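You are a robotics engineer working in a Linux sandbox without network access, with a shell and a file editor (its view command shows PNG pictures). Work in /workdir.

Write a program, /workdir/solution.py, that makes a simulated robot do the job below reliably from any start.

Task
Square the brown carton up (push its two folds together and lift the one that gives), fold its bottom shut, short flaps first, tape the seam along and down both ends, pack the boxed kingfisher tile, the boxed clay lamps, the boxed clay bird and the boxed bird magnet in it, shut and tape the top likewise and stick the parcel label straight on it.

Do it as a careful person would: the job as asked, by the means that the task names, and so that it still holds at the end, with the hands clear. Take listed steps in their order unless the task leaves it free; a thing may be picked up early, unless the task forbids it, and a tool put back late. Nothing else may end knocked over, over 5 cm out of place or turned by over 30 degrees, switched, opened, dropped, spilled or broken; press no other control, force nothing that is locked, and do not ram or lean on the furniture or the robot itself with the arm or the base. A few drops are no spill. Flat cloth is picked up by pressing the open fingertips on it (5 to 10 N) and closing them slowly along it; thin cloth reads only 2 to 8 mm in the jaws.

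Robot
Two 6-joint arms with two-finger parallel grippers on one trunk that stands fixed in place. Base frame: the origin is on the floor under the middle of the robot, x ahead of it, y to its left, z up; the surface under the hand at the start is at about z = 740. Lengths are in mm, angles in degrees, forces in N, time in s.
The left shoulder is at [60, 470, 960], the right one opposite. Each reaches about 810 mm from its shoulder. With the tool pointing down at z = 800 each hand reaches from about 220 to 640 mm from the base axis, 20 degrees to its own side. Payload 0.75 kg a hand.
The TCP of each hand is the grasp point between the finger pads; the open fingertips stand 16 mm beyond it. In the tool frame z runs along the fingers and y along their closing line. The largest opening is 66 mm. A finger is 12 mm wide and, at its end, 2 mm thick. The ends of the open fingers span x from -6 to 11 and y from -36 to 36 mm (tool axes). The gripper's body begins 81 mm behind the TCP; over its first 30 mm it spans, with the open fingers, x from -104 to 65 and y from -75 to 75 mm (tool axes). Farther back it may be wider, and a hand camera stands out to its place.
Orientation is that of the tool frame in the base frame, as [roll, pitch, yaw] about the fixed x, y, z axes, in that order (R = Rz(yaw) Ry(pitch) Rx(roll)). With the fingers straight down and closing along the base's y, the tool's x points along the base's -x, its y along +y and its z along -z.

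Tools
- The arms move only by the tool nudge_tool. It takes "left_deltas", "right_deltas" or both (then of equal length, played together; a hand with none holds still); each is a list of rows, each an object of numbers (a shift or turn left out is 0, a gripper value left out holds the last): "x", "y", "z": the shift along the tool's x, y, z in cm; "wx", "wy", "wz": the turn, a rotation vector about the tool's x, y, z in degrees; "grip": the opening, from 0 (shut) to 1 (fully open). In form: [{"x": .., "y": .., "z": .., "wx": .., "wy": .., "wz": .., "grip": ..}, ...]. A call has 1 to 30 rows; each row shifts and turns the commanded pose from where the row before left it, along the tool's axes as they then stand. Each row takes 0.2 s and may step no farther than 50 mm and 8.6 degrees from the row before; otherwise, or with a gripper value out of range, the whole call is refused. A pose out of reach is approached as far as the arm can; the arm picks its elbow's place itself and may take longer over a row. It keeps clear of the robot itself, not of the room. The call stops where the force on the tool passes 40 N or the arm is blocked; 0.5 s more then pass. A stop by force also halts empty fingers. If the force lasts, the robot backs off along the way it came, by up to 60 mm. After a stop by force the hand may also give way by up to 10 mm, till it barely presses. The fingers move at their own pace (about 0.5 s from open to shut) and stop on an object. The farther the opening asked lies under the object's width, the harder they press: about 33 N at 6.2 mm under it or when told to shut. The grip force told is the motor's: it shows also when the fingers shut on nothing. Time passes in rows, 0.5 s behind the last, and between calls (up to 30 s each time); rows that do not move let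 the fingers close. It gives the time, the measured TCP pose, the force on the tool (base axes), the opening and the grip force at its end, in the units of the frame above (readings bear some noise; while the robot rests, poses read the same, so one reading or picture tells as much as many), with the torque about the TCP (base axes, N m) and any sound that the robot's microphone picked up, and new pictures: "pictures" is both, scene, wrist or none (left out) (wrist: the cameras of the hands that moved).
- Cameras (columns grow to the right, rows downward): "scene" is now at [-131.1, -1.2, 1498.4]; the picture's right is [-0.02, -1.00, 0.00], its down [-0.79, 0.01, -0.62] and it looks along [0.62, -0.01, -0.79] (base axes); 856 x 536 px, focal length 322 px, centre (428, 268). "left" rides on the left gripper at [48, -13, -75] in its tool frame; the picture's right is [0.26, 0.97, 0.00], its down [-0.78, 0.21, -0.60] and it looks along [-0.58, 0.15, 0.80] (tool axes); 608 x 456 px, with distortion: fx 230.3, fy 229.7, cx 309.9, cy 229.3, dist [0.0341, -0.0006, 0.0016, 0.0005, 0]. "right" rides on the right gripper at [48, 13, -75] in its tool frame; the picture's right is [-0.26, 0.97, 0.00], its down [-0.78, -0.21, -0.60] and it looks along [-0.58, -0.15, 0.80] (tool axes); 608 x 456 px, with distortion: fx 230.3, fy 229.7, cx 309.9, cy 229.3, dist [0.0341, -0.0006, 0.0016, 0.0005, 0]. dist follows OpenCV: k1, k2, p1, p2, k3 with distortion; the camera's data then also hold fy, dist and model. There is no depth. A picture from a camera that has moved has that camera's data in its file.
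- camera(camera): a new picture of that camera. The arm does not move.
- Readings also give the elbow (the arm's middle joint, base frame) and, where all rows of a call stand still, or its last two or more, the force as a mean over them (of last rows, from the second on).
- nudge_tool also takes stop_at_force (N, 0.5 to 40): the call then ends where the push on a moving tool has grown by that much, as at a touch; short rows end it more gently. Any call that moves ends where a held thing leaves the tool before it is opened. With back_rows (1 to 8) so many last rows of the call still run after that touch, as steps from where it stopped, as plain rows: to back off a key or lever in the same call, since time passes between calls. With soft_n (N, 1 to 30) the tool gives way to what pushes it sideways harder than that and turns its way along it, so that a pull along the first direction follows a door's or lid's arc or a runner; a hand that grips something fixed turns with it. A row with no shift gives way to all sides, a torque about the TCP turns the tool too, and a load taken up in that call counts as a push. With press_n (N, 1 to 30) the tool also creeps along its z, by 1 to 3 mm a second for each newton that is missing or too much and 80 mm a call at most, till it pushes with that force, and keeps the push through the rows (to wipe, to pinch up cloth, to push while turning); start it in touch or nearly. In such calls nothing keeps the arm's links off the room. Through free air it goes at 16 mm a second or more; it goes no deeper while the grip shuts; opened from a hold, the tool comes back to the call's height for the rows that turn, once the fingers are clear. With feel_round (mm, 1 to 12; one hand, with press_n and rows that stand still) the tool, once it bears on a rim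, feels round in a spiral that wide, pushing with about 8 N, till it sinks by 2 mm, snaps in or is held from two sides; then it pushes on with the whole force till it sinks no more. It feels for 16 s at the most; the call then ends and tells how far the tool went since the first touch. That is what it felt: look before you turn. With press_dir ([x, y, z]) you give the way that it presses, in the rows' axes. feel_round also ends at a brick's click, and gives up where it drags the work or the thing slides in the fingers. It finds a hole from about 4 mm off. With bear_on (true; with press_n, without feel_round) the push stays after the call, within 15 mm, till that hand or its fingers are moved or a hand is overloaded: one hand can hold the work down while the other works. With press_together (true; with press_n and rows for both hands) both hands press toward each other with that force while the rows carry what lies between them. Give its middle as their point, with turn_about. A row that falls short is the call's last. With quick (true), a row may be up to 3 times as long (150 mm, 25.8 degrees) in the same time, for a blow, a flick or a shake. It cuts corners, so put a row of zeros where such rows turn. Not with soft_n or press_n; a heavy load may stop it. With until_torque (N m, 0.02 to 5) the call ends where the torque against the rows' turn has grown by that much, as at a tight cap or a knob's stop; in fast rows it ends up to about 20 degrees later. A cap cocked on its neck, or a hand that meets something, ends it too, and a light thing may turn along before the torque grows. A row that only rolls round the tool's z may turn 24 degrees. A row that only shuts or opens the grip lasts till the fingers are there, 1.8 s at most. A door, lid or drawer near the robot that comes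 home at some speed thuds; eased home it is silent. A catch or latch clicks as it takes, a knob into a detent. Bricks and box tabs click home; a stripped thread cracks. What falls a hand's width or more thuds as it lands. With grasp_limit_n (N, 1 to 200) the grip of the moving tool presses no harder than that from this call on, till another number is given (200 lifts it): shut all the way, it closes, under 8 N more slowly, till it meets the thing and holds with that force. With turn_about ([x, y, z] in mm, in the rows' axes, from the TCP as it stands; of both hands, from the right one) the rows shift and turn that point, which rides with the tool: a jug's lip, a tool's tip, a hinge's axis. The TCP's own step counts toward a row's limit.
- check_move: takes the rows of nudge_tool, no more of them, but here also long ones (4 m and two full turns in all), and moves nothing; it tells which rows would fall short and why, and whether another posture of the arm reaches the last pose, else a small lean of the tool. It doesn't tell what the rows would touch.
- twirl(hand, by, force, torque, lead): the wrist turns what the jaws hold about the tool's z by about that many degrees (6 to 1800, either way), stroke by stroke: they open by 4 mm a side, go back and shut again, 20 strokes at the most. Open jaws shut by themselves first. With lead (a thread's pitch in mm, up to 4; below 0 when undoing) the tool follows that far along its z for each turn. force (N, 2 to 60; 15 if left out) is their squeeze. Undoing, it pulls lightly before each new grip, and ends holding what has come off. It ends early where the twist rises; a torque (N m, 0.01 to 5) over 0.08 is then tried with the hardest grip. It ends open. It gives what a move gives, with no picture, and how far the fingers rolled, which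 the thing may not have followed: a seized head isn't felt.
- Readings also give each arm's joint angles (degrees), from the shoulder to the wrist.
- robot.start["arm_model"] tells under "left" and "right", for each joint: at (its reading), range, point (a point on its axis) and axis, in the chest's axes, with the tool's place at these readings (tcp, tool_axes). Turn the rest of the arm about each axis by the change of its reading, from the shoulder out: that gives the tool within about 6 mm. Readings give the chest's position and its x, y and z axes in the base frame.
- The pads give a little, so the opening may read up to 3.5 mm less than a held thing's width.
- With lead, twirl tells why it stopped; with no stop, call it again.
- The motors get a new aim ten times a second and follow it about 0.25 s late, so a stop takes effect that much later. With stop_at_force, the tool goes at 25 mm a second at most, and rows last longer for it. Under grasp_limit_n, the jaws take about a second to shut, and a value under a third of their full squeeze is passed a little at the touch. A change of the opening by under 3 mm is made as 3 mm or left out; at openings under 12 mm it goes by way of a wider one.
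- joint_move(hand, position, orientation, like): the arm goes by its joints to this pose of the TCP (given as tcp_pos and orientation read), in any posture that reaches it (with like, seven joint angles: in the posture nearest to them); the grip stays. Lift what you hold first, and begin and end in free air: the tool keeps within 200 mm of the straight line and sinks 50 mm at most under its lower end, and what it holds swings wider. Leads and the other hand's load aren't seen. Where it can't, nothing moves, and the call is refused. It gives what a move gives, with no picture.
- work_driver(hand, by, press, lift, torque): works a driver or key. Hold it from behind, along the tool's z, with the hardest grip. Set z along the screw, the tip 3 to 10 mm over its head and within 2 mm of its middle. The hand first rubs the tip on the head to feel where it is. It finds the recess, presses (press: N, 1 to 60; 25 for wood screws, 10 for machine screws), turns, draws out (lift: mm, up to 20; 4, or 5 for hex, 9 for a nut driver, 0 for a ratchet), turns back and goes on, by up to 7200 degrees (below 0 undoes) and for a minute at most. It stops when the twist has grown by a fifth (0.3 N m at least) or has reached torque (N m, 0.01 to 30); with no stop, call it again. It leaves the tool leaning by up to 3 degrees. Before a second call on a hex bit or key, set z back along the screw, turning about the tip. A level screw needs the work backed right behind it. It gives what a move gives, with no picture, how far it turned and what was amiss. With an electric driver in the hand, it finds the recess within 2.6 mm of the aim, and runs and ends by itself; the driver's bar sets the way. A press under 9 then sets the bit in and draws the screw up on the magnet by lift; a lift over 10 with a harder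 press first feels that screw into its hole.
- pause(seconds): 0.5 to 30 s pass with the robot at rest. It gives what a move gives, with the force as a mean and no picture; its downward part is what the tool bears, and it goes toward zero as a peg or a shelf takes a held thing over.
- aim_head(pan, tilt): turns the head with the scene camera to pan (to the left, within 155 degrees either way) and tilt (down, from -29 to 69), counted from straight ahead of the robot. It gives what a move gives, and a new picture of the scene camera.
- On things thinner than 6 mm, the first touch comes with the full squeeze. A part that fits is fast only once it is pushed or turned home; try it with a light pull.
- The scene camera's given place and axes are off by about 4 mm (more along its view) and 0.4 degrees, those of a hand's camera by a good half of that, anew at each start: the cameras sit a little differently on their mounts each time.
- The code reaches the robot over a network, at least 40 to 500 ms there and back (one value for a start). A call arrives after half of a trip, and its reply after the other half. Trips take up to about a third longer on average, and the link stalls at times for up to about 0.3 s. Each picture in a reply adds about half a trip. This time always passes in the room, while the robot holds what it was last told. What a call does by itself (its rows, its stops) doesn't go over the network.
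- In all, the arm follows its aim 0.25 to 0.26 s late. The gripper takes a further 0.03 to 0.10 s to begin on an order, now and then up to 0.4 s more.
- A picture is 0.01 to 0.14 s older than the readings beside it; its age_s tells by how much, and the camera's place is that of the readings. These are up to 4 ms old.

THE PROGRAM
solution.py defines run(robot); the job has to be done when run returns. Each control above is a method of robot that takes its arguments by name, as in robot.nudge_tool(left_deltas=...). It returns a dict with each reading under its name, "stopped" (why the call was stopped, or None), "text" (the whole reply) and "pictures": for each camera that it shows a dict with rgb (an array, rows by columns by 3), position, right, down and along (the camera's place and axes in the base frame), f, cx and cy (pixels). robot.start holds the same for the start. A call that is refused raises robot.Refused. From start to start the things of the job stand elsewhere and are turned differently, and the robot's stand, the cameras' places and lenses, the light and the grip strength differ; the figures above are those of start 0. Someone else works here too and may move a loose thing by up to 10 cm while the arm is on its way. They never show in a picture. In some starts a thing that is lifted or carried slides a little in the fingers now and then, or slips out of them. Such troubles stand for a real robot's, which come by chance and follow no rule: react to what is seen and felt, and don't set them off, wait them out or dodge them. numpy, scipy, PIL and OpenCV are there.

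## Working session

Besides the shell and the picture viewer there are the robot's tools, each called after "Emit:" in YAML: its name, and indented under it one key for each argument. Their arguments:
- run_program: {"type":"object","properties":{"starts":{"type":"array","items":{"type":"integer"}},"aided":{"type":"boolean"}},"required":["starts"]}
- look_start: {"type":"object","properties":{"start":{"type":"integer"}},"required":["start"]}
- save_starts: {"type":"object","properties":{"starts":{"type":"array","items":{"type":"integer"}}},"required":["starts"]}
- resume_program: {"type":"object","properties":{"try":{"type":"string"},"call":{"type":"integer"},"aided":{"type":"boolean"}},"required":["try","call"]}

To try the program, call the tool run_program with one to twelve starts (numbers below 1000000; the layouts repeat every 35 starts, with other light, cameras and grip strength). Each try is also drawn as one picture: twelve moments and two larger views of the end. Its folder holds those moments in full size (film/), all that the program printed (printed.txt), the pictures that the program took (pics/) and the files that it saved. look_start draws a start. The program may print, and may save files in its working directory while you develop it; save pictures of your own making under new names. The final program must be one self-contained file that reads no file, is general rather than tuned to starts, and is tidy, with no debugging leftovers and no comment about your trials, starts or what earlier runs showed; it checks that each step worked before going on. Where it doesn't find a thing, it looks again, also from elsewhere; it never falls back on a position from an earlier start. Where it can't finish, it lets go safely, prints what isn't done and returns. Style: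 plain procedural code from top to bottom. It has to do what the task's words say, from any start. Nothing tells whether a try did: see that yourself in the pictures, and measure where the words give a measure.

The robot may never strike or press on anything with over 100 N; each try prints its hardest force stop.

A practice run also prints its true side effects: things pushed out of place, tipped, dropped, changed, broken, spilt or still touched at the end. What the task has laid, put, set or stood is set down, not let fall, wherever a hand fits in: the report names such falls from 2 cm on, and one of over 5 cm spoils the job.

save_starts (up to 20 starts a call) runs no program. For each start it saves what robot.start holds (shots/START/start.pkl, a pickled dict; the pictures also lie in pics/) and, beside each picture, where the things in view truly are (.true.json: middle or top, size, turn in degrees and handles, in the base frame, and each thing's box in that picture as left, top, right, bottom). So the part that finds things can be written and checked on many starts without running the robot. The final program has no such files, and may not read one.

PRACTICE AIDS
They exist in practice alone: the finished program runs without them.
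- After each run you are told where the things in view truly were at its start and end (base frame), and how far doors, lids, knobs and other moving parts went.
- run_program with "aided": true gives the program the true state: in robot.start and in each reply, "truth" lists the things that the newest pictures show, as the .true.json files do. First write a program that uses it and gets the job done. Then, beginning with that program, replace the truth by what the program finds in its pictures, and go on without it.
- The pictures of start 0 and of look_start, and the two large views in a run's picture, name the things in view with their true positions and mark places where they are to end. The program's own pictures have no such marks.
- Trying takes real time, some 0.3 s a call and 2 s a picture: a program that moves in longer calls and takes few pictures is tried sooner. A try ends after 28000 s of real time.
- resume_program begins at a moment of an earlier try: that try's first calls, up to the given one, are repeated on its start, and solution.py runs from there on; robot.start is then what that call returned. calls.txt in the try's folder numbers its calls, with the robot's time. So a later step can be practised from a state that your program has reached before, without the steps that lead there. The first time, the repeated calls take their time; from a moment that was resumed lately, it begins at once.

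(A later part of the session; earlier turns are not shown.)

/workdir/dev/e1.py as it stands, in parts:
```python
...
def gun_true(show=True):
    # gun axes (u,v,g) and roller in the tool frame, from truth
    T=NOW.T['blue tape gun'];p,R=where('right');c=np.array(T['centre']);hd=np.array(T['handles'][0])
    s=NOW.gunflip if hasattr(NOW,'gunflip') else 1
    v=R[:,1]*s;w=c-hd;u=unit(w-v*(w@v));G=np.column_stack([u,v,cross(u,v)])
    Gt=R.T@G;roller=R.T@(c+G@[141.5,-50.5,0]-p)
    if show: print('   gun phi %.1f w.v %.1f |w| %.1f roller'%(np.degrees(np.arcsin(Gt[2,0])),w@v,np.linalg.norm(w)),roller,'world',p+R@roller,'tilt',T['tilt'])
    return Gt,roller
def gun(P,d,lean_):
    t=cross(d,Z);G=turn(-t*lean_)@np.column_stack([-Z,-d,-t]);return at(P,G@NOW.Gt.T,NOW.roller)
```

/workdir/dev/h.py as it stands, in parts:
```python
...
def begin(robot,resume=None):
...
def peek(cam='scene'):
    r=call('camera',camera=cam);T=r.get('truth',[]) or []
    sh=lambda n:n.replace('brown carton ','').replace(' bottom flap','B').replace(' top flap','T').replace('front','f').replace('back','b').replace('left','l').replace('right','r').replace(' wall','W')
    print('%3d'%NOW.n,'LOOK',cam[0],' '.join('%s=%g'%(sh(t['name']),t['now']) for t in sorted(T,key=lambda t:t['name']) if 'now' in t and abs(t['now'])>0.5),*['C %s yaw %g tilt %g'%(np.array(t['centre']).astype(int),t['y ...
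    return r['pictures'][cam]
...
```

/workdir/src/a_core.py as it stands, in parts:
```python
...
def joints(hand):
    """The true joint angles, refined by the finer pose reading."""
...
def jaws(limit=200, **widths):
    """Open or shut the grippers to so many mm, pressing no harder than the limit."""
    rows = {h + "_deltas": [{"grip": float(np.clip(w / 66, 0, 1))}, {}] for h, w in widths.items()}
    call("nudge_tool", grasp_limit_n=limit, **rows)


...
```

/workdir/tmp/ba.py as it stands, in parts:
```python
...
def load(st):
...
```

```bash
cd /workdir && cat dev/h.py dev/col.py dev/e1.py && cat solution.py && cat runs/039_start1/printed.txt | tail -60; ls runs/039_start1 runs/039_start1/pics
```

```text
# dev harness: loads src/*.py into this namespace, logs calls, saves state for resume
import glob as _g, pickle, os, sys, time, copy
for _f in sorted(_g.glob('/workdir/src/*.py')): exec(compile(open(_f).read(),_f,'exec'))
np.set_printoptions(precision=1,suppress=True,linewidth=220)
_call=call;_play=play
VERB=[True]
def _save():
    d={k:v for k,v in NOW.__dict__.items() if k!='robot'}
    with open('states.pkl','ab') as f: pickle.dump((NOW.n,d,ARM),f)
def call(name,**k):
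    r=_call(name,**k);NOW.n+=1
    for t in r.get('truth',[]) or []: NOW.T[t['name']]=t
    NOW.read.pop('truth',None)
    if r.get('stopped'): print('%3d'%NOW.n,'STOPPED',r['stopped'][:150])
    if name!='nudge_tool': _save()
    return r
def play(paths,**k):
    ok=_play(paths,**k);_save()
    if VERB[0]: print('%3d'%NOW.n,' | '.join('%s tip %s miss %s F %s g %.1f'%(h[0],where(h,ARM[h].push_at),miss(h,ARM[h].push_at),force(h),opening(h)) for h in paths))
    return ok
_jaws=jaws
def jaws(*a,**k):
    _jaws(*a,**k);_save();print('%3d'%NOW.n,'jaws',{h:(opening(h),NOW.read[h+'_finger_force']) for h in HANDS if h in k})
def begin(robot,resume=None):
    wake(robot);NOW.n=0;NOW.T={t['name']:t for t in robot.start.get('truth',[]) or []}
    NOW.read.pop('truth',None);NOW.read.pop('arm_model',None)
    if resume:
        f=open('/workdir/runs/%s/states.pkl'%resume[0],'rb');got=None
        try:
            while True:
                d=pickle.load(f)
                if d[0]==resume[1]: got=d
        except EOFError: pass
        NOW.__dict__.update(got[1]);ARM.update(got[2]);_save()
def ck(name=''):
    _save();print('== CK',NOW.n,name,'t',NOW.read['time'])
def peek(cam='scene'):
    r=call('camera',camera=cam);T=r.get('truth',[]) or []
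    sh=lambda n:n.replace('brown carton ','').replace(' bottom flap','B').replace(' top flap','T').replace('front','f').replace('back','b').replace('left','l').replace('right','r').replace(' wall','W')
    print('%3d'%NOW.n,'LOOK',cam[0],' '.join('%s=%g'%(sh(t['name']),t['now']) for t in sorted(T,key=lambda t:t['name']) if 'now' in t and abs(t['now'])>0.5),*['C %s yaw %g tilt %g'%(np.array(t['centre']).astype(int),t['yaw'],t['tilt']) for t in T if t['name']=='brown carton'])
    return r['pictures'][cam]
def known(st):
    off={1:([-.17,-.18,.33,.58,-.76,-2.51],[-.28,.16,-.02,.76,-.75,1.62]),7:([.23,-.41,.49,.01,-2.1,-2.93],[-.73,.25,-.22,1.34,-.15,-.79])}[st]
    for h,o in zip(HANDS,off): ARM[h].offset=np.array(o);rebase(h)
# offline collision helpers (needs core in namespace)
def hand_boxes(h,w):
    B=[]
    for s in(-1,1):
        for z1,z0 in((16,8),(8,-2),(-2,-14),(-14,-28),(-28,-45),(-45,-81)):
            d=16-(z0+z1)/2;hx=min(6+d*21/73,27);yi=w/2+d*.05;yo=w/2+min(2+d*23/61,25)
            B.append(([0,s*(yi+yo)/2,(z0+z1)/2],[hx,(yo-yi)/2,(z1-z0)/2]))
    B+=[([-5,0,-95.5],[30,75,14.5]),([-85,0,-122],[25,22,23]),([-45,0,-120],[20,15,15]),([52,13*MIRROR[h],-87],[13,15,13]),([0,0,-170],[35,35,62])]
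    return np.array([b[0] for b in B],float),np.array([b[1] for b in B],float)
def clear(h,pose,w,pts,skip=0):
    c,s=hand_boxes(h,w)
    if skip: k=c[:,2]<16-skip;c,s=c[k],s[k]
    q=(pts-pose[0])@pose[1];d=np.abs(q[:,None]-c)-s
    return (np.linalg.norm(np.maximum(d,0),axis=2)+np.minimum(d.max(2),0)).min()
def hand_pts(h,pose,w):
    c,s=hand_boxes(h,w);g=np.array([[a,b,d] for a in(-1,0,1) for b in(-1,-.5,0,.5,1) for d in(-1,0,1)])
    return (c[:,None]+s[:,None]*g).reshape(-1,3)@pose[1].T+pose[0]
def plate(o,a,b,step=8):
    A=np.linspace(0,1,int(np.linalg.norm(a)/step)+2);Bq=np.linspace(0,1,int(np.linalg.norm(b)/step)+2)
    return (o+A[:,None,None]*a+Bq[None,:,None]*b).reshape(-1,3)
def carton_pts(C,e,short=None,long=None,walls=True):
    # C: centre at long-hinge height; flap angles 0 = upright, 90 = shut
    m=cross(Z,e);P=[]
    for o,t,half,wd,a,dz in((e,m,107,75,short,-4),(-e,m,107,75,short,-4),(m,e,77,105,long,0),(-m,e,77,105,long,0)):
        if walls: P.append(plate(C+o*half-t*wd+Z*dz,2*wd*t,-Z*97))
        if a is not None: P.append(plate(C+o*half-t*(wd-3)+Z*dz,2*(wd-3)*t,76*(Z*cos(a)-o*sin(a))))
    return np.vstack(P)
def lean(az,tilt,roll=0):
    o=rot_z(az)@X
    return tool(-o*sin(tilt)-Z*cos(tilt),x=o*cos(tilt)-Z*sin(tilt))@rot_z(roll)
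def reach(h,pose):
    return np.linalg.norm(pose[0]-pose[1][:,2]*WRIST_TO_TCP-SHOULDER[h])
exec(open('/workdir/dev/h.py').read());exec(open('/workdir/dev/col.py').read())
def frame():
    T=NOW.T;g=lambda s:np.array(T['brown carton '+s]['pivot'])
    l,r=g('left bottom flap'),g('right bottom flap');return (l+r)/2,unit((r-l)*[1,1,0])
def gun_true(show=True):
    # gun axes (u,v,g) and roller in the tool frame, from truth
    T=NOW.T['blue tape gun'];p,R=where('right');c=np.array(T['centre']);hd=np.array(T['handles'][0])
    s=NOW.gunflip if hasattr(NOW,'gunflip') else 1
    v=R[:,1]*s;w=c-hd;u=unit(w-v*(w@v));G=np.column_stack([u,v,cross(u,v)])
    Gt=R.T@G;roller=R.T@(c+G@[141.5,-50.5,0]-p)
    if show: print('   gun phi %.1f w.v %.1f |w| %.1f roller'%(np.degrees(np.arcsin(Gt[2,0])),w@v,np.linalg.norm(w)),roller,'world',p+R@roller,'tilt',T['tilt'])
    return Gt,roller
def gun(P,d,lean_):
    t=cross(d,Z);G=turn(-t*lean_)@np.column_stack([-Z,-d,-t]);return at(P,G@NOW.Gt.T,NOW.roller)
exec(open('/workdir/dev/e1.py').read())
def run(robot):
    begin(robot,('037_start1',148))
    NOW.Gt,NOW.roller=gun_true();ARM['right'].push_at=NOW.roller;ARM['right'].load_at=NOW.roller*.35
    C,e=NOW.C,NOW.e;d=-e
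    go(left=shifted('left',-Z*4),push={'left':-Z*12})
    W=C+e*(108.5+12)-Z*50
    go(right=[gun(W+e*50,d,-10),gun(W+e*15,d,-12)]);print(joints('right'))
    go(right=gun(W,d,-12),speed=30);peek();gun_true()
    go(right=gun(W,d,-12),push={'right':d*5},rest=4);peek();gun_true()
    ck('wall')
    go(right=gun(W+Z*50,d,-12),speed=30);peek();gun_true()
    E=C+e*105+Z*0
    for a in (30,60,90):
        o=e*cos(a)+Z*sin(a)
        go(right=gun(E+o*15.5,d,-12),push={'right':-o*5},speed=30,spin=20)
    peek();gun_true()
    go(right=gun(C+e*50+Z*15.5,d,-12),push={'right':-Z*8},speed=40);peek();gun_true();peek('left')
    go(right=gun(C+e*10+Z*15.5,d,-12),speed=40);peek();gun_true();peek('left')
   gun phi 39.3 w.v 19.9 |w| 95.3 roller [-152.6  -33.   112.4] world [527.4 -95.  898.3] tilt 129
149 l tip [372.3  69.8 924.5] miss [-1.1 -3.3  4.5] F [ 2.5 -3.2 12.7] g 64.9
150 r tip [ 409.  -112.9  866.2] miss [ 0.8  1.3 -0.8] F [-2.6 -3.4 -4.7] g 21.8
[ 46.3  -3.9 112.4 136.  -30.   72.2]
151 r tip [406.1 -97.5 867.6] miss [0.6 2.  0.6] F [-2.5 -3.6 -4.9] g 21.8
152 LOOK s bB=89.9 bW=91.3 fB=90.3 lB=90 lW=88.7 rB=90 rW=88.7 C [308   7 866] yaw -80 tilt 90
   gun phi 39.9 w.v 20.4 |w| 95.0 roller [-154.1  -32.5  113.8] world [406.2 -97.6 865.5] tilt 90
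153 r tip [404.  -93.6 868.3] miss [-1.5  5.9  1.3] F [-1.6 -5.8 -4.8] g 21.8
154 LOOK s bB=90.1 bW=91.3 fB=90.3 lB=90 lW=88.7 rB=90 rW=88.7 C [307   7 866] yaw -80 tilt 90
   gun phi 39.9 w.v 20.5 |w| 95.0 roller [-154.1  -32.7  113.3] world [403.6 -93.6 866.6] tilt 90
== CK 154 wall t 280.2
155 r tip [401.1 -93.3 915.7] miss [-4.4  6.2 -1.3] F [ 1.6 -2.2 -7.8] g 21.8
156 LOOK s bB=90.1 bW=91.2 fB=90.3 lB=90 lW=88.8 rB=90 rW=88.8 C [307   7 866] yaw -80 tilt 90
   gun phi 39.3 w.v 22.0 |w| 95.0 roller [-155.6  -32.   112.1] world [399.1 -94.3 913.4] tilt 90
157 r tip [400.5 -92.9 921.3] miss [-4.6  4.5 -3.4] F [ 0.3 -2.7 -6.9] g 21.8
158 r tip [400.  -91.5 925. ] miss [-4.1  0.4 -5.4] F [-2.4 -5.5 -4.8] g 21.8
159 r tip [402.3 -92.2 921.8] miss [ -0.4  -8.  -10.7] F [-2.3 -5.6 -5.8] g 21.8
160 LOOK s bB=90.2 bW=91.2 fB=90.3 lB=90 lW=88.8 rB=90 rW=88.8 C [307   7 866] yaw -80 tilt 90
   gun phi 39.4 w.v 20.8 |w| 95.1 roller [-155.2  -32.5  112.4] world [400.6 -92.7 919.8] tilt 90
161 r tip [402.  -60.4 911.8] miss [  9.4 -30.3 -20.7] F [ -0.3 -11.4  -5.9] g 24.2
162 LOOK s bB=90.3 bW=91.2 fB=90.3 lB=90 lW=88.8 rB=90 rW=88.8 C [307   7 866] yaw -79 tilt 90
   gun phi 37.8 w.v 35.7 |w| 94.7 roller [-156.2  -22.2  106. ] world [397.1 -72.6 912. ] tilt 87
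163 LOOK l bB=90.3 bW=91.2 fB=90.3 lB=90 lW=88.8 rB=90 rW=88.8 C [307   7 866] yaw -79 tilt 90
164 r tip [406.1 -38.  909.6] miss [ 20.8 -47.2 -22.9] F [  0.2 -18.1  -5.1] g 27.9
165 LOOK s bB=90.3 bW=91.2 fB=90.3 lB=90 lW=88.8 rB=90 rW=88.8 C [309   8 867] yaw -79 tilt 90
   gun phi 36.8 w.v 43.0 |w| 95.0 roller [-156.4  -15.9  102.8] world [400.  -56.9 911.8] tilt 83
166 LOOK l bB=90.3 bW=91.2 fB=90.3 lB=90 lW=88.8 rB=90 rW=88.8 C [309   8 867] yaw -79 tilt 90
runs/039_start1:
calls.txt
film
film.png
pics
printed.txt
solution.py
states.pkl

runs/039_start1/pics:
190_right.json
190_right.png
194_scene.json
194_scene.png
196_scene.json
196_scene.png
198_scene.json
198_scene.png
202_scene.json
202_scene.png
204_scene.json
204_scene.png
205_left.json
205_left.png
207_scene.json
207_scene.png
208_left.json
208_left.png
```

```bash
cd /workdir && cat dev/sheet.py && python3 dev/sheet.py 039 scene 3 2.6 380 180 620 380
```

```text
import sys,glob,cv2,numpy as np,os
# usage: sheet.py run pattern cols scale [x0 y0 x1 y1] ; env FROM/TO/ONLY pick pictures
run,pat,cols,sc=sys.argv[1],sys.argv[2],int(sys.argv[3]),float(sys.argv[4])
d=sorted(glob.glob('/workdir/runs/'+run+'*'))[-1]
fs=sorted(f for f in glob.glob(d+'/pics/*'+pat+'.png'))
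num=lambda f:int(os.path.basename(f).split('_')[0])
fs=[f for f in fs if int(os.environ.get('FROM',1))<=num(f)<=int(os.environ.get('TO',1e9))]
if 'ONLY' in os.environ: fs=[fs[int(i)] for i in os.environ['ONLY'].split(',')]
ims=[]
for f in fs:
    im=cv2.imread(f)
    if 'scene' not in f and 'NOFLIP' not in os.environ: im=im[::-1,::-1]
    if len(sys.argv)>5:
        x0,y0,x1,y1=map(int,sys.argv[5:9]);im=im[y0:y1,x0:x1]
    im=cv2.resize(im,None,fx=sc,fy=sc,interpolation=cv2.INTER_AREA if sc<1 else cv2.INTER_CUBIC)
    if 'GAMMA' in os.environ: im=(255*(im/255.)**float(os.environ['GAMMA'])).astype('uint8')
    cv2.putText(im,os.path.basename(f)[:-4],(3,14),0,0.5,(0,0,255),2);ims.append(im)
H=max(i.shape[0] for i in ims);W=max(i.shape[1] for i in ims)
ims=[cv2.copyMakeBorder(i,0,H-i.shape[0],0,W-i.shape[1],cv2.BORDER_CONSTANT) for i in ims]
while len(ims)%cols: ims.append(ims[0]*0)
cv2.imwrite('/workdir/tmp/a.png',np.vstack([np.hstack(ims[i:i+cols]) for i in range(0,len(ims),cols)]))
print(d,len(fs))
/workdir/runs/039_start1 6
```

View /workdir/tmp/a.png

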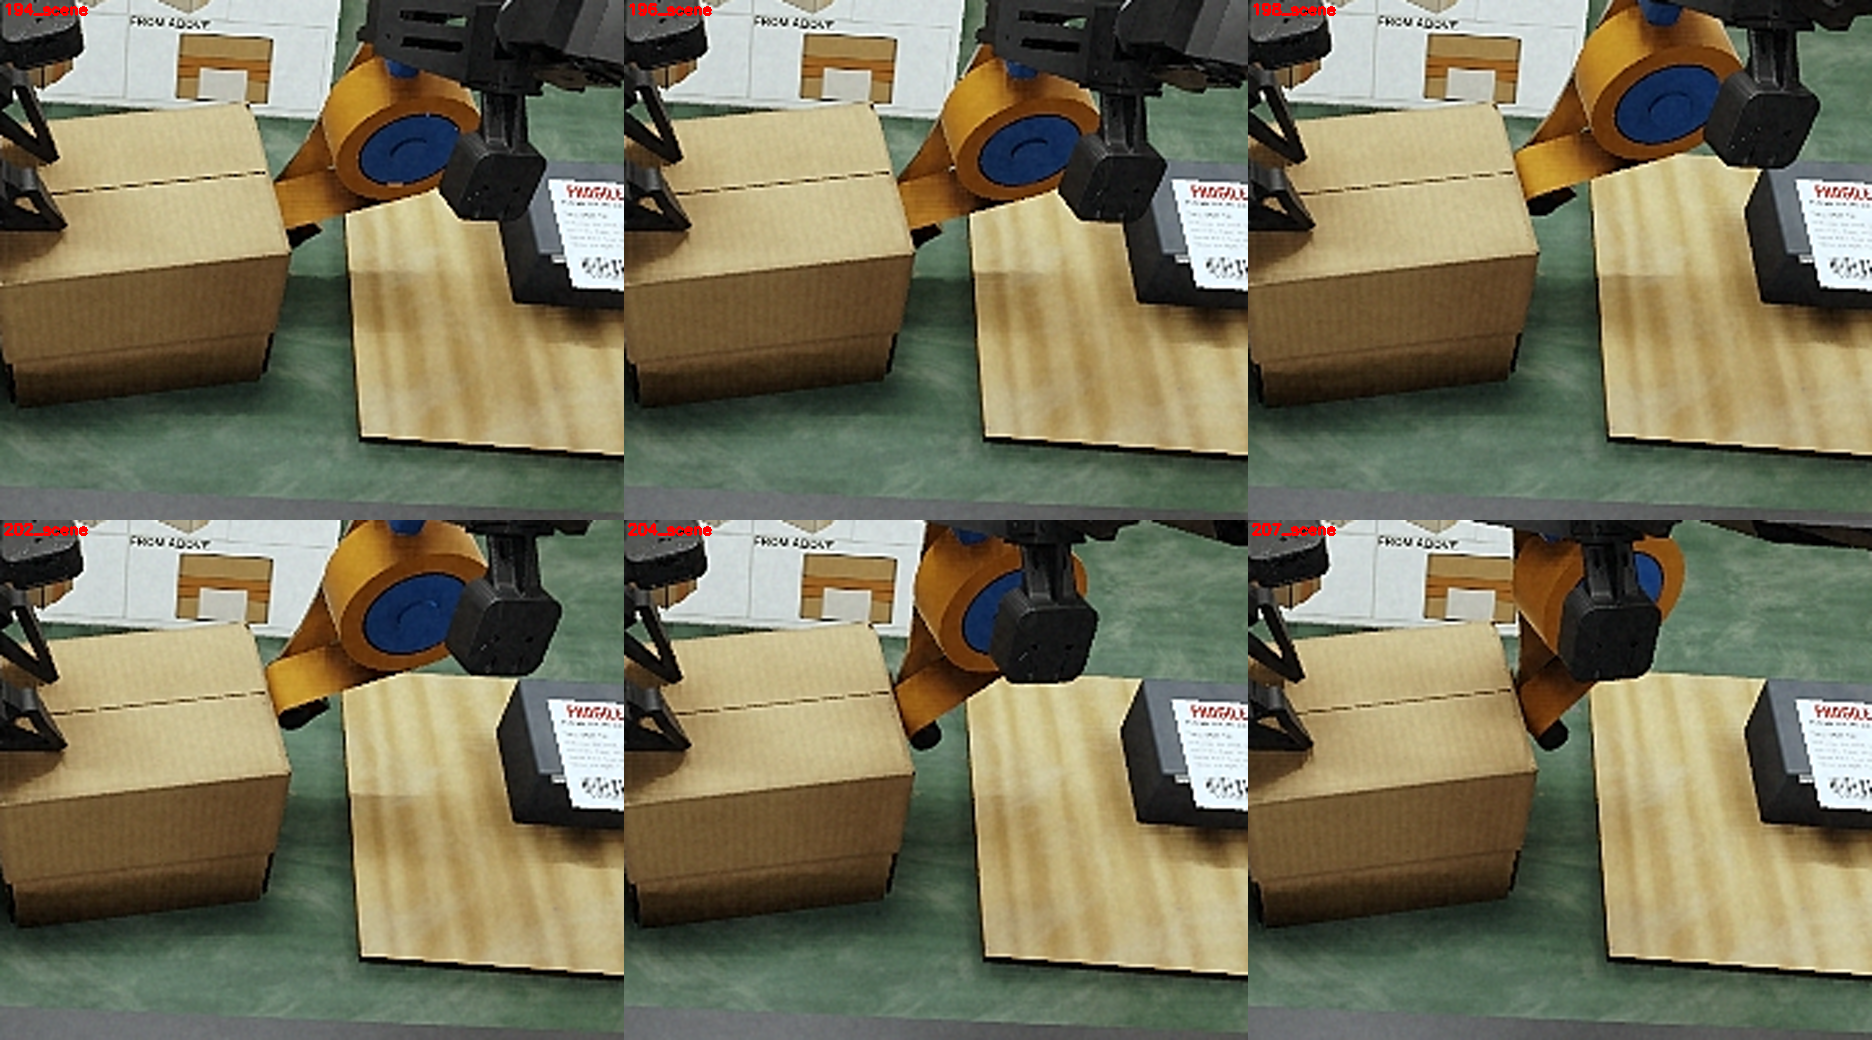

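```bash
cd /workdir && python3 dev/sheet.py 039 left 2 1.5 && cp tmp/a.png tmp/b.png && python3 dev/sheet.py 039 right 1 1.5; ls runs/039_start1/film; cat runs/039_start1/pics/207_scene.json | head -c 1500; ls runs/039_start1/pics/*true* 2>/dev/null
```

```text
/workdir/runs/039_start1 2
/workdir/runs/039_start1 1
00_273s.png
01_278s.png
02_278s.png
03_280s.png
04_284s.png
05_284s.png
06_288s.png
07_288s.png
08_291s.png
09_293s.png
10_293s.png
11_294s.png
{"position": [-130.4, 3.4, 1499.8], "right": [0.0495, -0.9988, -0.0003], "down": [-0.7755, -0.0383, -0.6302], "along": [0.6294, 0.0314, -0.7764], "f": 395.3, "cx": 428.0, "cy": 268.0, "age_s": 0.031}
```

View /workdir/tmp/b.png

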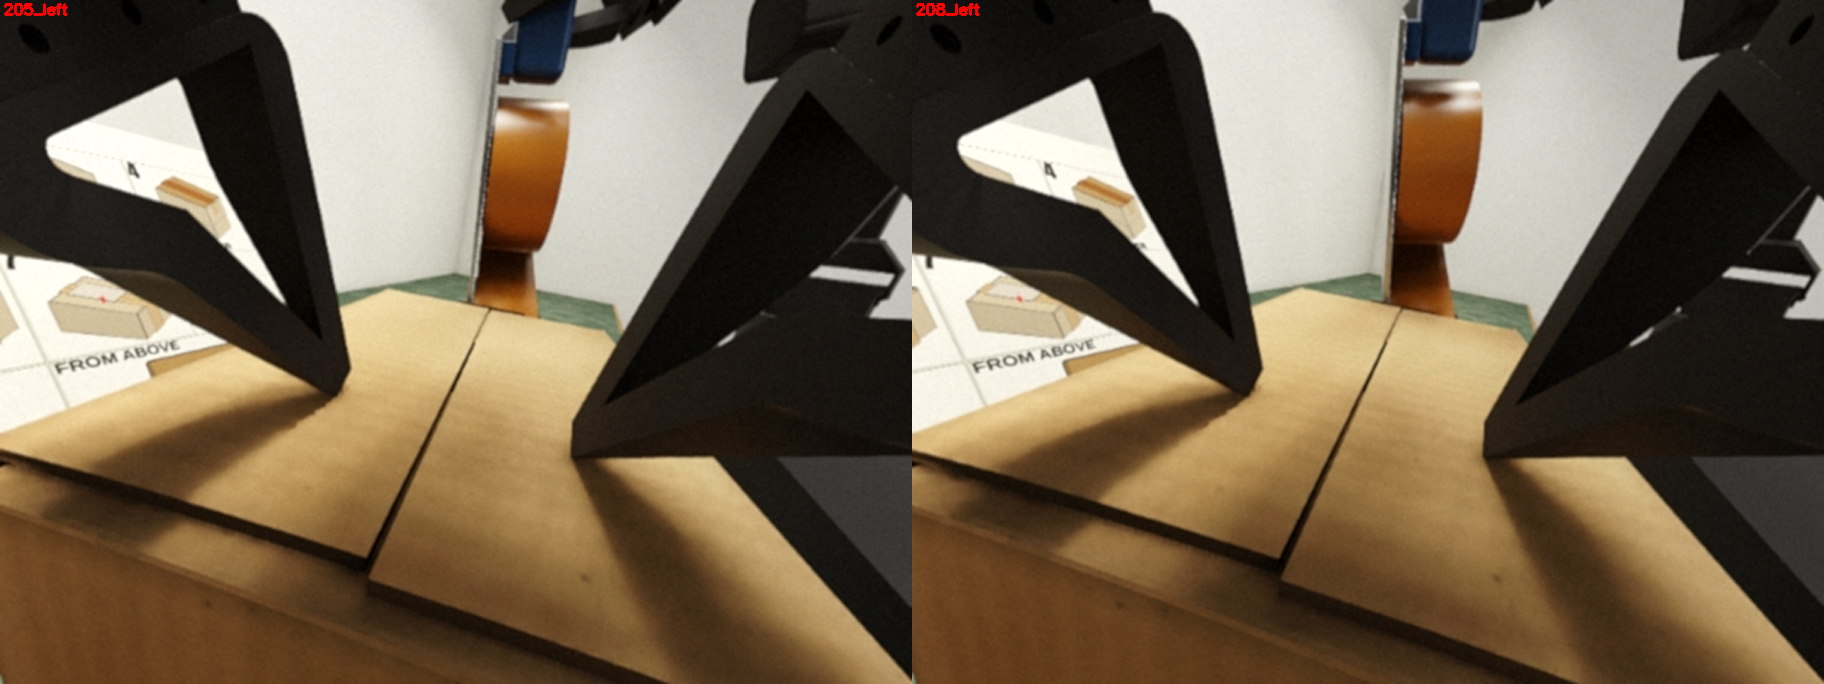

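View /workdir/runs/039_start1/film.png

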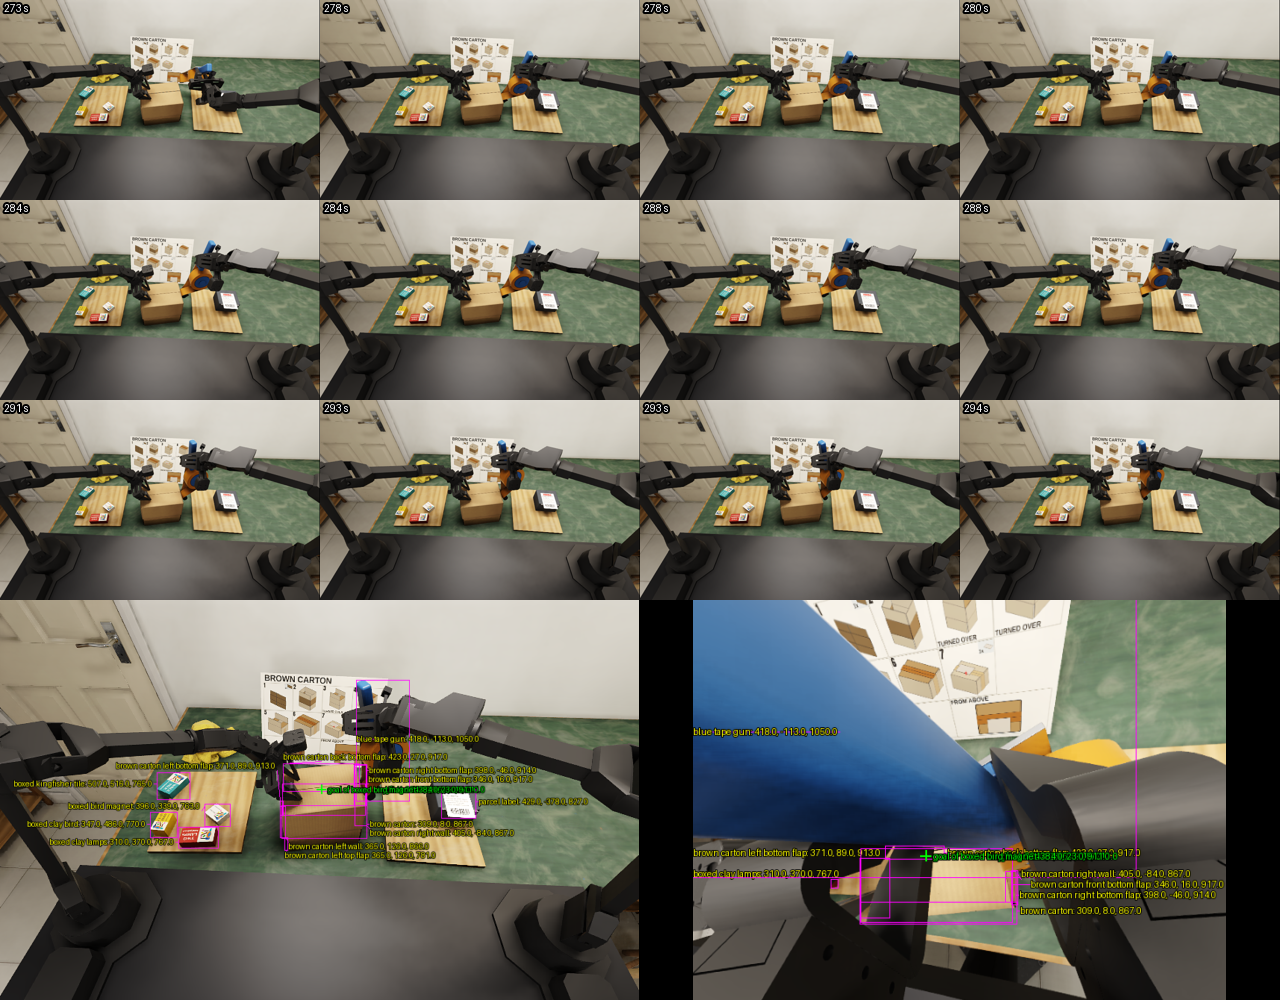

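```bash
cd /workdir && cat > solution.py <<'EOF'
exec(open('/workdir/dev/e1.py').read())
def run(robot):
    begin(robot,('039_start1',156))
    C,e=NOW.C,NOW.e;d=-e
    print(C,e)
    E=C+e*105
    go(right=gun(E+e*14+Z*22,d,-12),push={'right':0*Z},speed=30);peek();gun_true()
    go(right=gun(E-e*8+Z*22,d,-12),speed=30);peek();gun_true()
    go(right=gun(E-e*10+Z*15.5,d,-12),push={'right':-Z*6},speed=30);peek();gun_true();peek('left')
    go(right=gun(C+e*50+Z*15.5,d,-12),push={'right':-Z*6+d*3},speed=40);peek();gun_true();peek('left')
    go(right=gun(C+e*15+Z*15.5,d,-12),speed=40);peek();gun_true();peek('left')
EOF
```

```text
(no output)
```

Emit:
resume_program:
  try: "runs/039_start1"
  call: 156
  aided: true

```text
start 1: the program ran to its end; ended at 295 s after 13 calls; force stops 0; side effects: sh gun is still touched; sh carton back bottom is still touched; sh carton front bottom is still touched; picture: runs/040_start1/film.png
truly, at the start (base frame, mm): brown carton middle [426.0, 110.0, 742.0], turned -88.0 degrees; boxed kingfisher tile middle [507.0, 516.0, 765.0], turned 157.0 degrees; brown carton inside top [382.0, 109.0, 818.0], turned -88.0 degrees; boxed clay lamps middle [310.0, 370.0, 767.0], turned 96.0 degrees; boxed clay bird middle [347.0, 485.0, 770.0], turned -3.0 degrees; boxed bird magnet middle [396.0, 339.0, 763.0], turned 55.0 degrees; parcel label middle [429.0, -378.0, 827.0], turned -92.0 degrees; brown carton back bottom flap middle [343.0, -43.0, 751.0], turned to 0.0 degrees (shut 90.0, open 0.0); brown carton back wall middle [432.0, -40.0, 751.0], turned to 178.0 degrees (shut 90.0, open 0.0); brown carton front bottom flap middle [338.0, 107.0, 742.0], turned to 0.0 degrees (shut 90.0, open 0.0);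 brown carton left bottom flap middle [340.0, 137.0, 748.0], turned to 0.0 degrees (shut 90.0, open 0.0); brown carton left wall middle [425.0, 140.0, 748.0], turned to 2.0 degrees (shut 90.0, open 0.0); brown carton back top flap middle [521.0, -36.0, 751.0], turned to 0.0 degrees (shut 90.0, open 0.0); brown carton front top flap middle [515.0, 114.0, 742.0], turned to 0.0 degrees (shut 90.0, open 0.0); brown carton left top flap middle [510.0, 144.0, 748.0], turned to 0.0 degrees (shut 90.0, open 0.0); order ware board middle [430.0, 384.0, 746.0], turned -88.0 degrees
truly, at the end (base frame, mm): brown carton middle [307.0, 7.0, 866.0], turned -80.0 degrees; boxed kingfisher tile middle [507.0, 516.0, 765.0], turned 157.0 degrees; brown carton inside top [383.0, 21.0, 911.0], turned -80.0 degrees; boxed clay lamps middle [310.0, 370.0, 767.0], turned 96.0 degrees; boxed clay bird middle [347.0, 486.0, 770.0], turned -3.0 degrees; boxed bird magnet middle [396.0, 339.0, 763.0], turned 55.0 degrees; parcel label middle [429.0, -378.0, 827.0], turned -92.0 degrees; brown carton left bottom flap middle [370.0, 87.0, 913.0], turned to 90.0 degrees (shut 90.0, open 0.0); brown carton front bottom flap middle [345.0, 14.0, 917.0], turned to 90.3 degrees (shut 90.0, open 0.0); brown carton back bottom flap middle [421.0, 25.0, 917.0], turned to 90.3 degrees (shut 90.0, open 0.0); blue tape gun middle [394.0, -67.0, 1059.0], turned 100.0 degrees; brown carton left wall middle [364.0, 125.0, 866.0], turned to 88.8 degrees (shut 90.0, open 0.0); brown carton back wall middle [459.0, 32.0, 866.0], turned to 91.2 degrees (shut 90.0, open 0.0); brown carton right bottom flap middle [396.0, -48.0, 913.0], turned to 90.0 degrees (shut 90.0, open 0.0); brown carton left top flap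 middle [364.0, 125.0, 781.0], turned to -0.0 degrees (shut 90.0, open 0.0); brown carton right wall middle [403.0, -85.0, 866.0], turned to 88.8 degrees (shut 90.0, open 0.0)
truly, parts that move: brown carton back bottom flap turns from 90 (shut) to 0 (open) degrees: 0 at the start, 0 to 90.3 on the way, 90.3 at the end; brown carton back wall turns from 90 (shut) to 0 (open) degrees: 178 at the start, 91.2 to 178 on the way, 91.2 at the end; brown carton front bottom flap turns from 90 (shut) to 0 (open) degrees: 0 at the start, 0 to 90.3 on the way, 90.3 at the end; brown carton left bottom flap turns from 90 (shut) to 0 (open) degrees: 0 at the start, 0 to 90 on the way, 90 at the end; brown carton left wall turns from 90 (shut) to 0 (open) degrees: 2 at the start, 2 to 88.8 on the way, 88.8 at the end; brown carton back top flap turns from 90 (shut) to 0 (open) degrees: 0 at the start, 0 to 0 on the way, 0 at the end; brown carton front top flap turns from 90 (shut) to 0 (open) degrees: 0 at the start, 0 to 0 on the way, 0 at the end; brown carton left top flap turns from 90 (shut) to 0 (open) degrees: 0 at the start, 0 to 0 on the way, -0 at the end
[383.5  19.  917. ] [ 0.2 -1.   0. ]
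157 r tip [403.6 -94.8 937.3] miss [-1.7  3.2 -1.7] F [ 0.7  0.8 -6.3] g 21.8
158 LOOK s bB=90.1 bW=91.2 fB=90.3 lB=90 lW=88.8 rB=90 rW=88.8 C [307   7 866] yaw -80 tilt 90
   gun phi 39.4 w.v 20.9 |w| 95.0 roller [-155.6  -32.4  112. ] world [401.4 -95.4 935.2] tilt 90
159 r tip [401.3 -73.5 938.9] miss [ 0.1  2.9 -0.1] F [-2.2 -3.9 -6.3] g 21.8
160 LOOK s bB=90.2 bW=91.2 fB=90.3 lB=90 lW=88.8 rB=90 rW=88.8 C [307   7 866] yaw -80 tilt 90
   gun phi 39.9 w.v 21.2 |w| 95.0 roller [-154.7  -32.2  113.6] world [400.9 -73.8 936.4] tilt 90
161 r tip [403.8 -71.1 934.6] miss [3.  3.3 2.1] F [ 0.7 -0.3  6.3] g 21.6
162 LOOK s bB=90.3 bW=91.2 fB=90.3 lB=90 lW=88.8 rB=90 rW=88.8 C [307   7 866] yaw -80 tilt 90
   gun phi 39.0 w.v 20.0 |w| 95.0 roller [-156.6  -32.5  111.2] world [400.4 -71.7 932.1] tilt 90
163 LOOK l bB=90.3 bW=91.2 fB=90.3 lB=90 lW=88.8 rB=90 rW=88.8 C [307   7 866] yaw -80 tilt 90
164 r tip [388.2 -21.5 934.5] miss [-4.5  8.7  2. ] F [-1.8 -4.3  0.1] g 21.6
165 LOOK s bB=90.3 bW=91.2 fB=90.3 lB=90 lW=88.8 rB=90 rW=88.8 C [307   7 866] yaw -80 tilt 90
   gun phi 38.9 w.v 19.7 |w| 95.0 roller [-156.2  -32.9  110.7] world [384.5 -21.8 932.9] tilt 90
166 LOOK l bB=90.3 bW=91.2 fB=90.3 lB=90 lW=88.8 rB=90 rW=88.8 C [307   7 866] yaw -80 tilt 90
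167 r tip [381.8  12.5 934.9] miss [-4.4  8.2  2.4] F [-1.4 -4.7 -0.1] g 21.6
168 LOOK s bB=90.3 bW=91.2 fB=90.3 lB=90 lW=88.8 rB=90 rW=88.8 C [307   7 866] yaw -80 tilt 90
   gun phi 38.9 w.v 19.6 |w| 95.0 roller [-156.4  -32.6  111.1] world [378.4  11.9 932.8] tilt 90
169 LOOK l bB=90.3 bW=91.2 fB=90.3 lB=90 lW=88.8 rB=90 rW=88.8 C [307   7 866] yaw -80 tilt 90
```

```bash
cd /workdir && python3 dev/sheet.py 040 left 3 1.0 && cp tmp/a.png tmp/b.png && python3 dev/sheet.py 040 scene 3 2.6 380 180 620 380
```

```text
/workdir/runs/040_start1 3
/workdir/runs/040_start1 6
```

View /workdir/tmp/a.png

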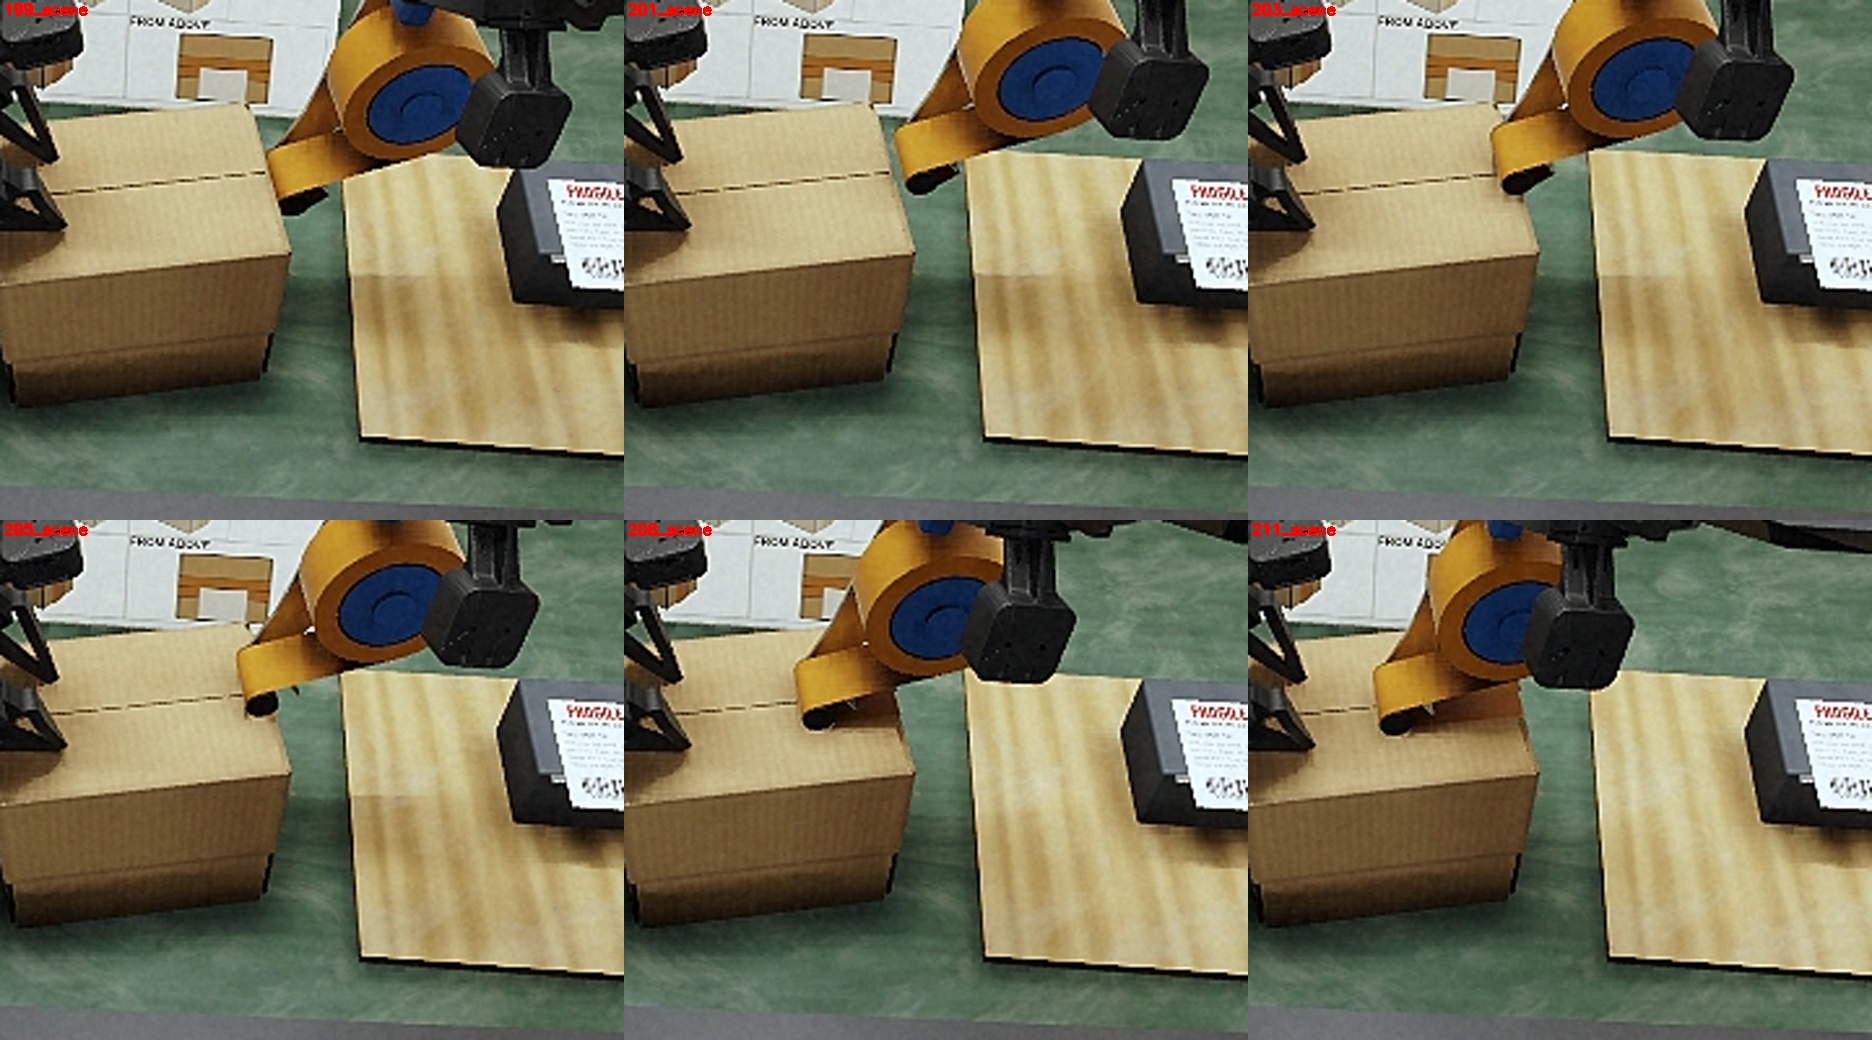

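```bash
cd /workdir && GAMMA=0.8 python3 dev/sheet.py 040 scene 3 7 440 215 530 285
```

```text
/workdir/runs/040_start1 6
```

View /workdir/tmp/a.png

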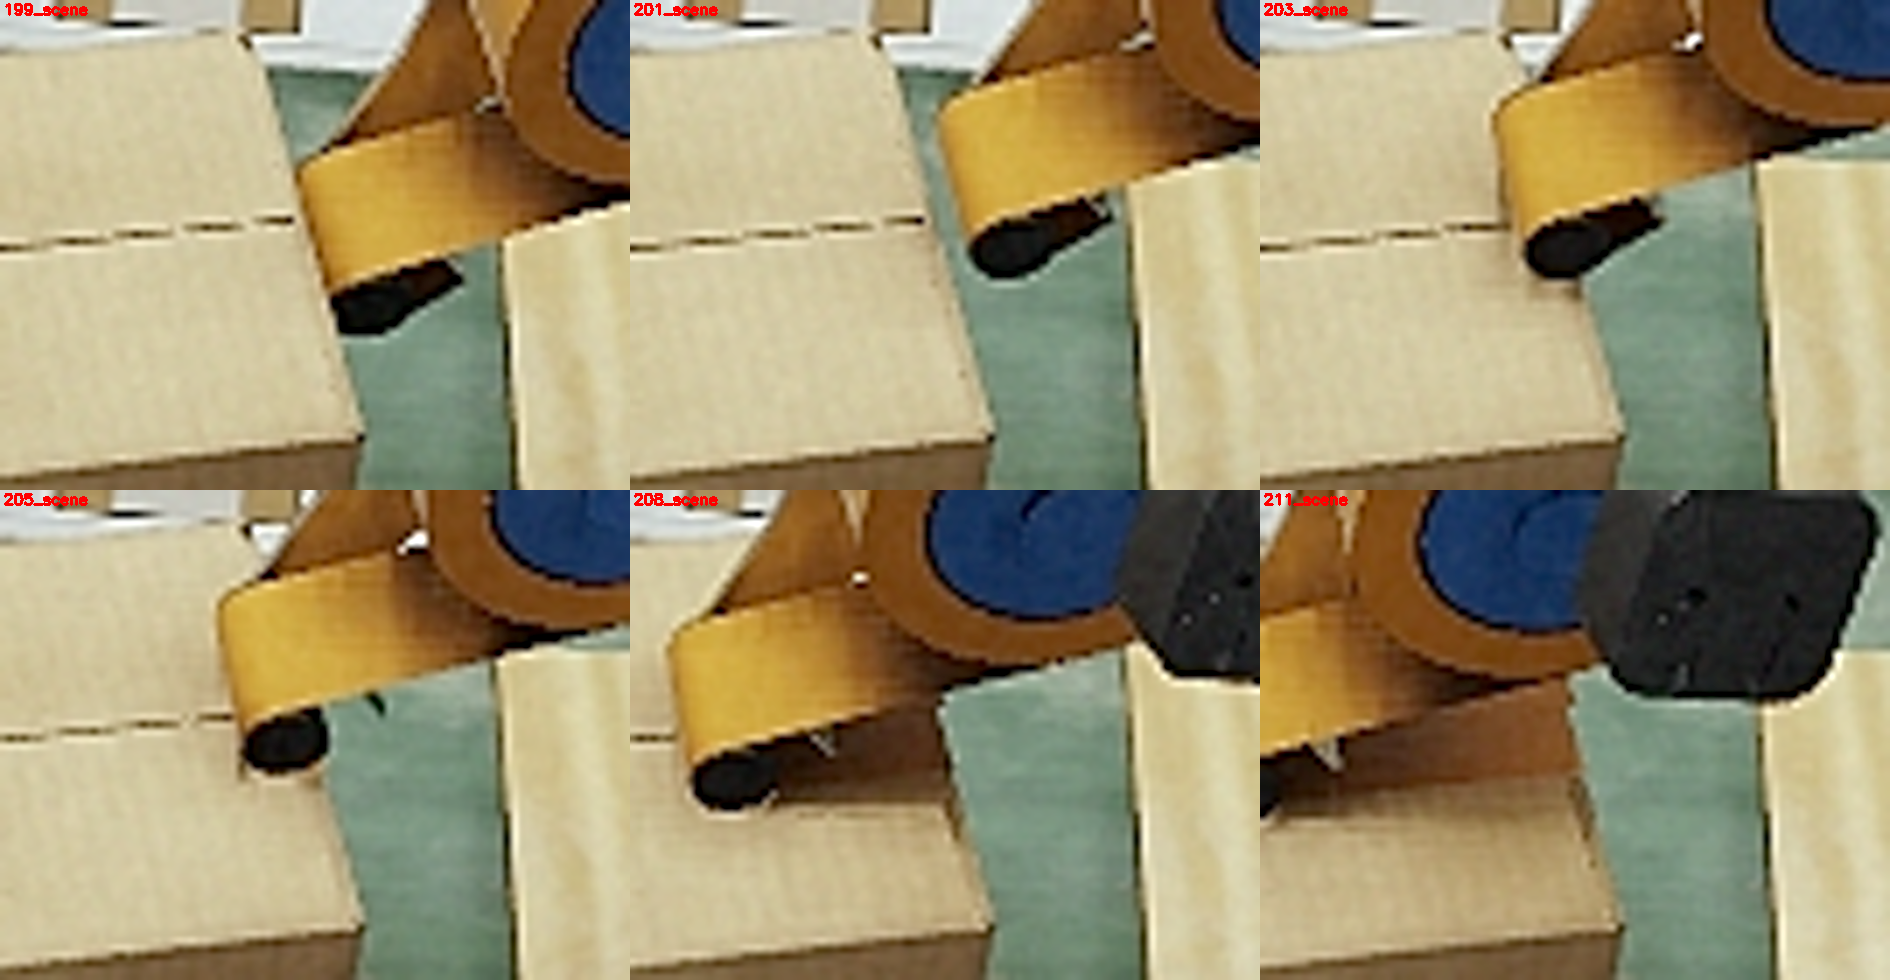

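```bash
cd /workdir
python3 - <<'EOF'
import json
t=json.load(open('/workdir/shots/1/pics/000_scene.true.json'))
for x in t['things']:
    if 'gun' in x['name']: print(x)
EOF
cat > solution.py <<'EOF'
exec(open('/workdir/dev/e1.py').read())
def run(robot):
    begin(robot,('039_start1',154))
    C,e=NOW.C,NOW.e;d=-e
    W=C+e*(108.5+12)-Z*50
    for F in (8,11):
        go(right=gun(W,d,-12),push={'right':d*F},rest=4);peek();gun_true()
    go(right=gun(W,d,-12),push={'right':d*8},rest=2)
    for a in (-22,-30):
        go(right=gun(W,d,a),rest=3,spin=15);peek();gun_true();print(joints('right'))
EOF
```

```text
(no output)
```

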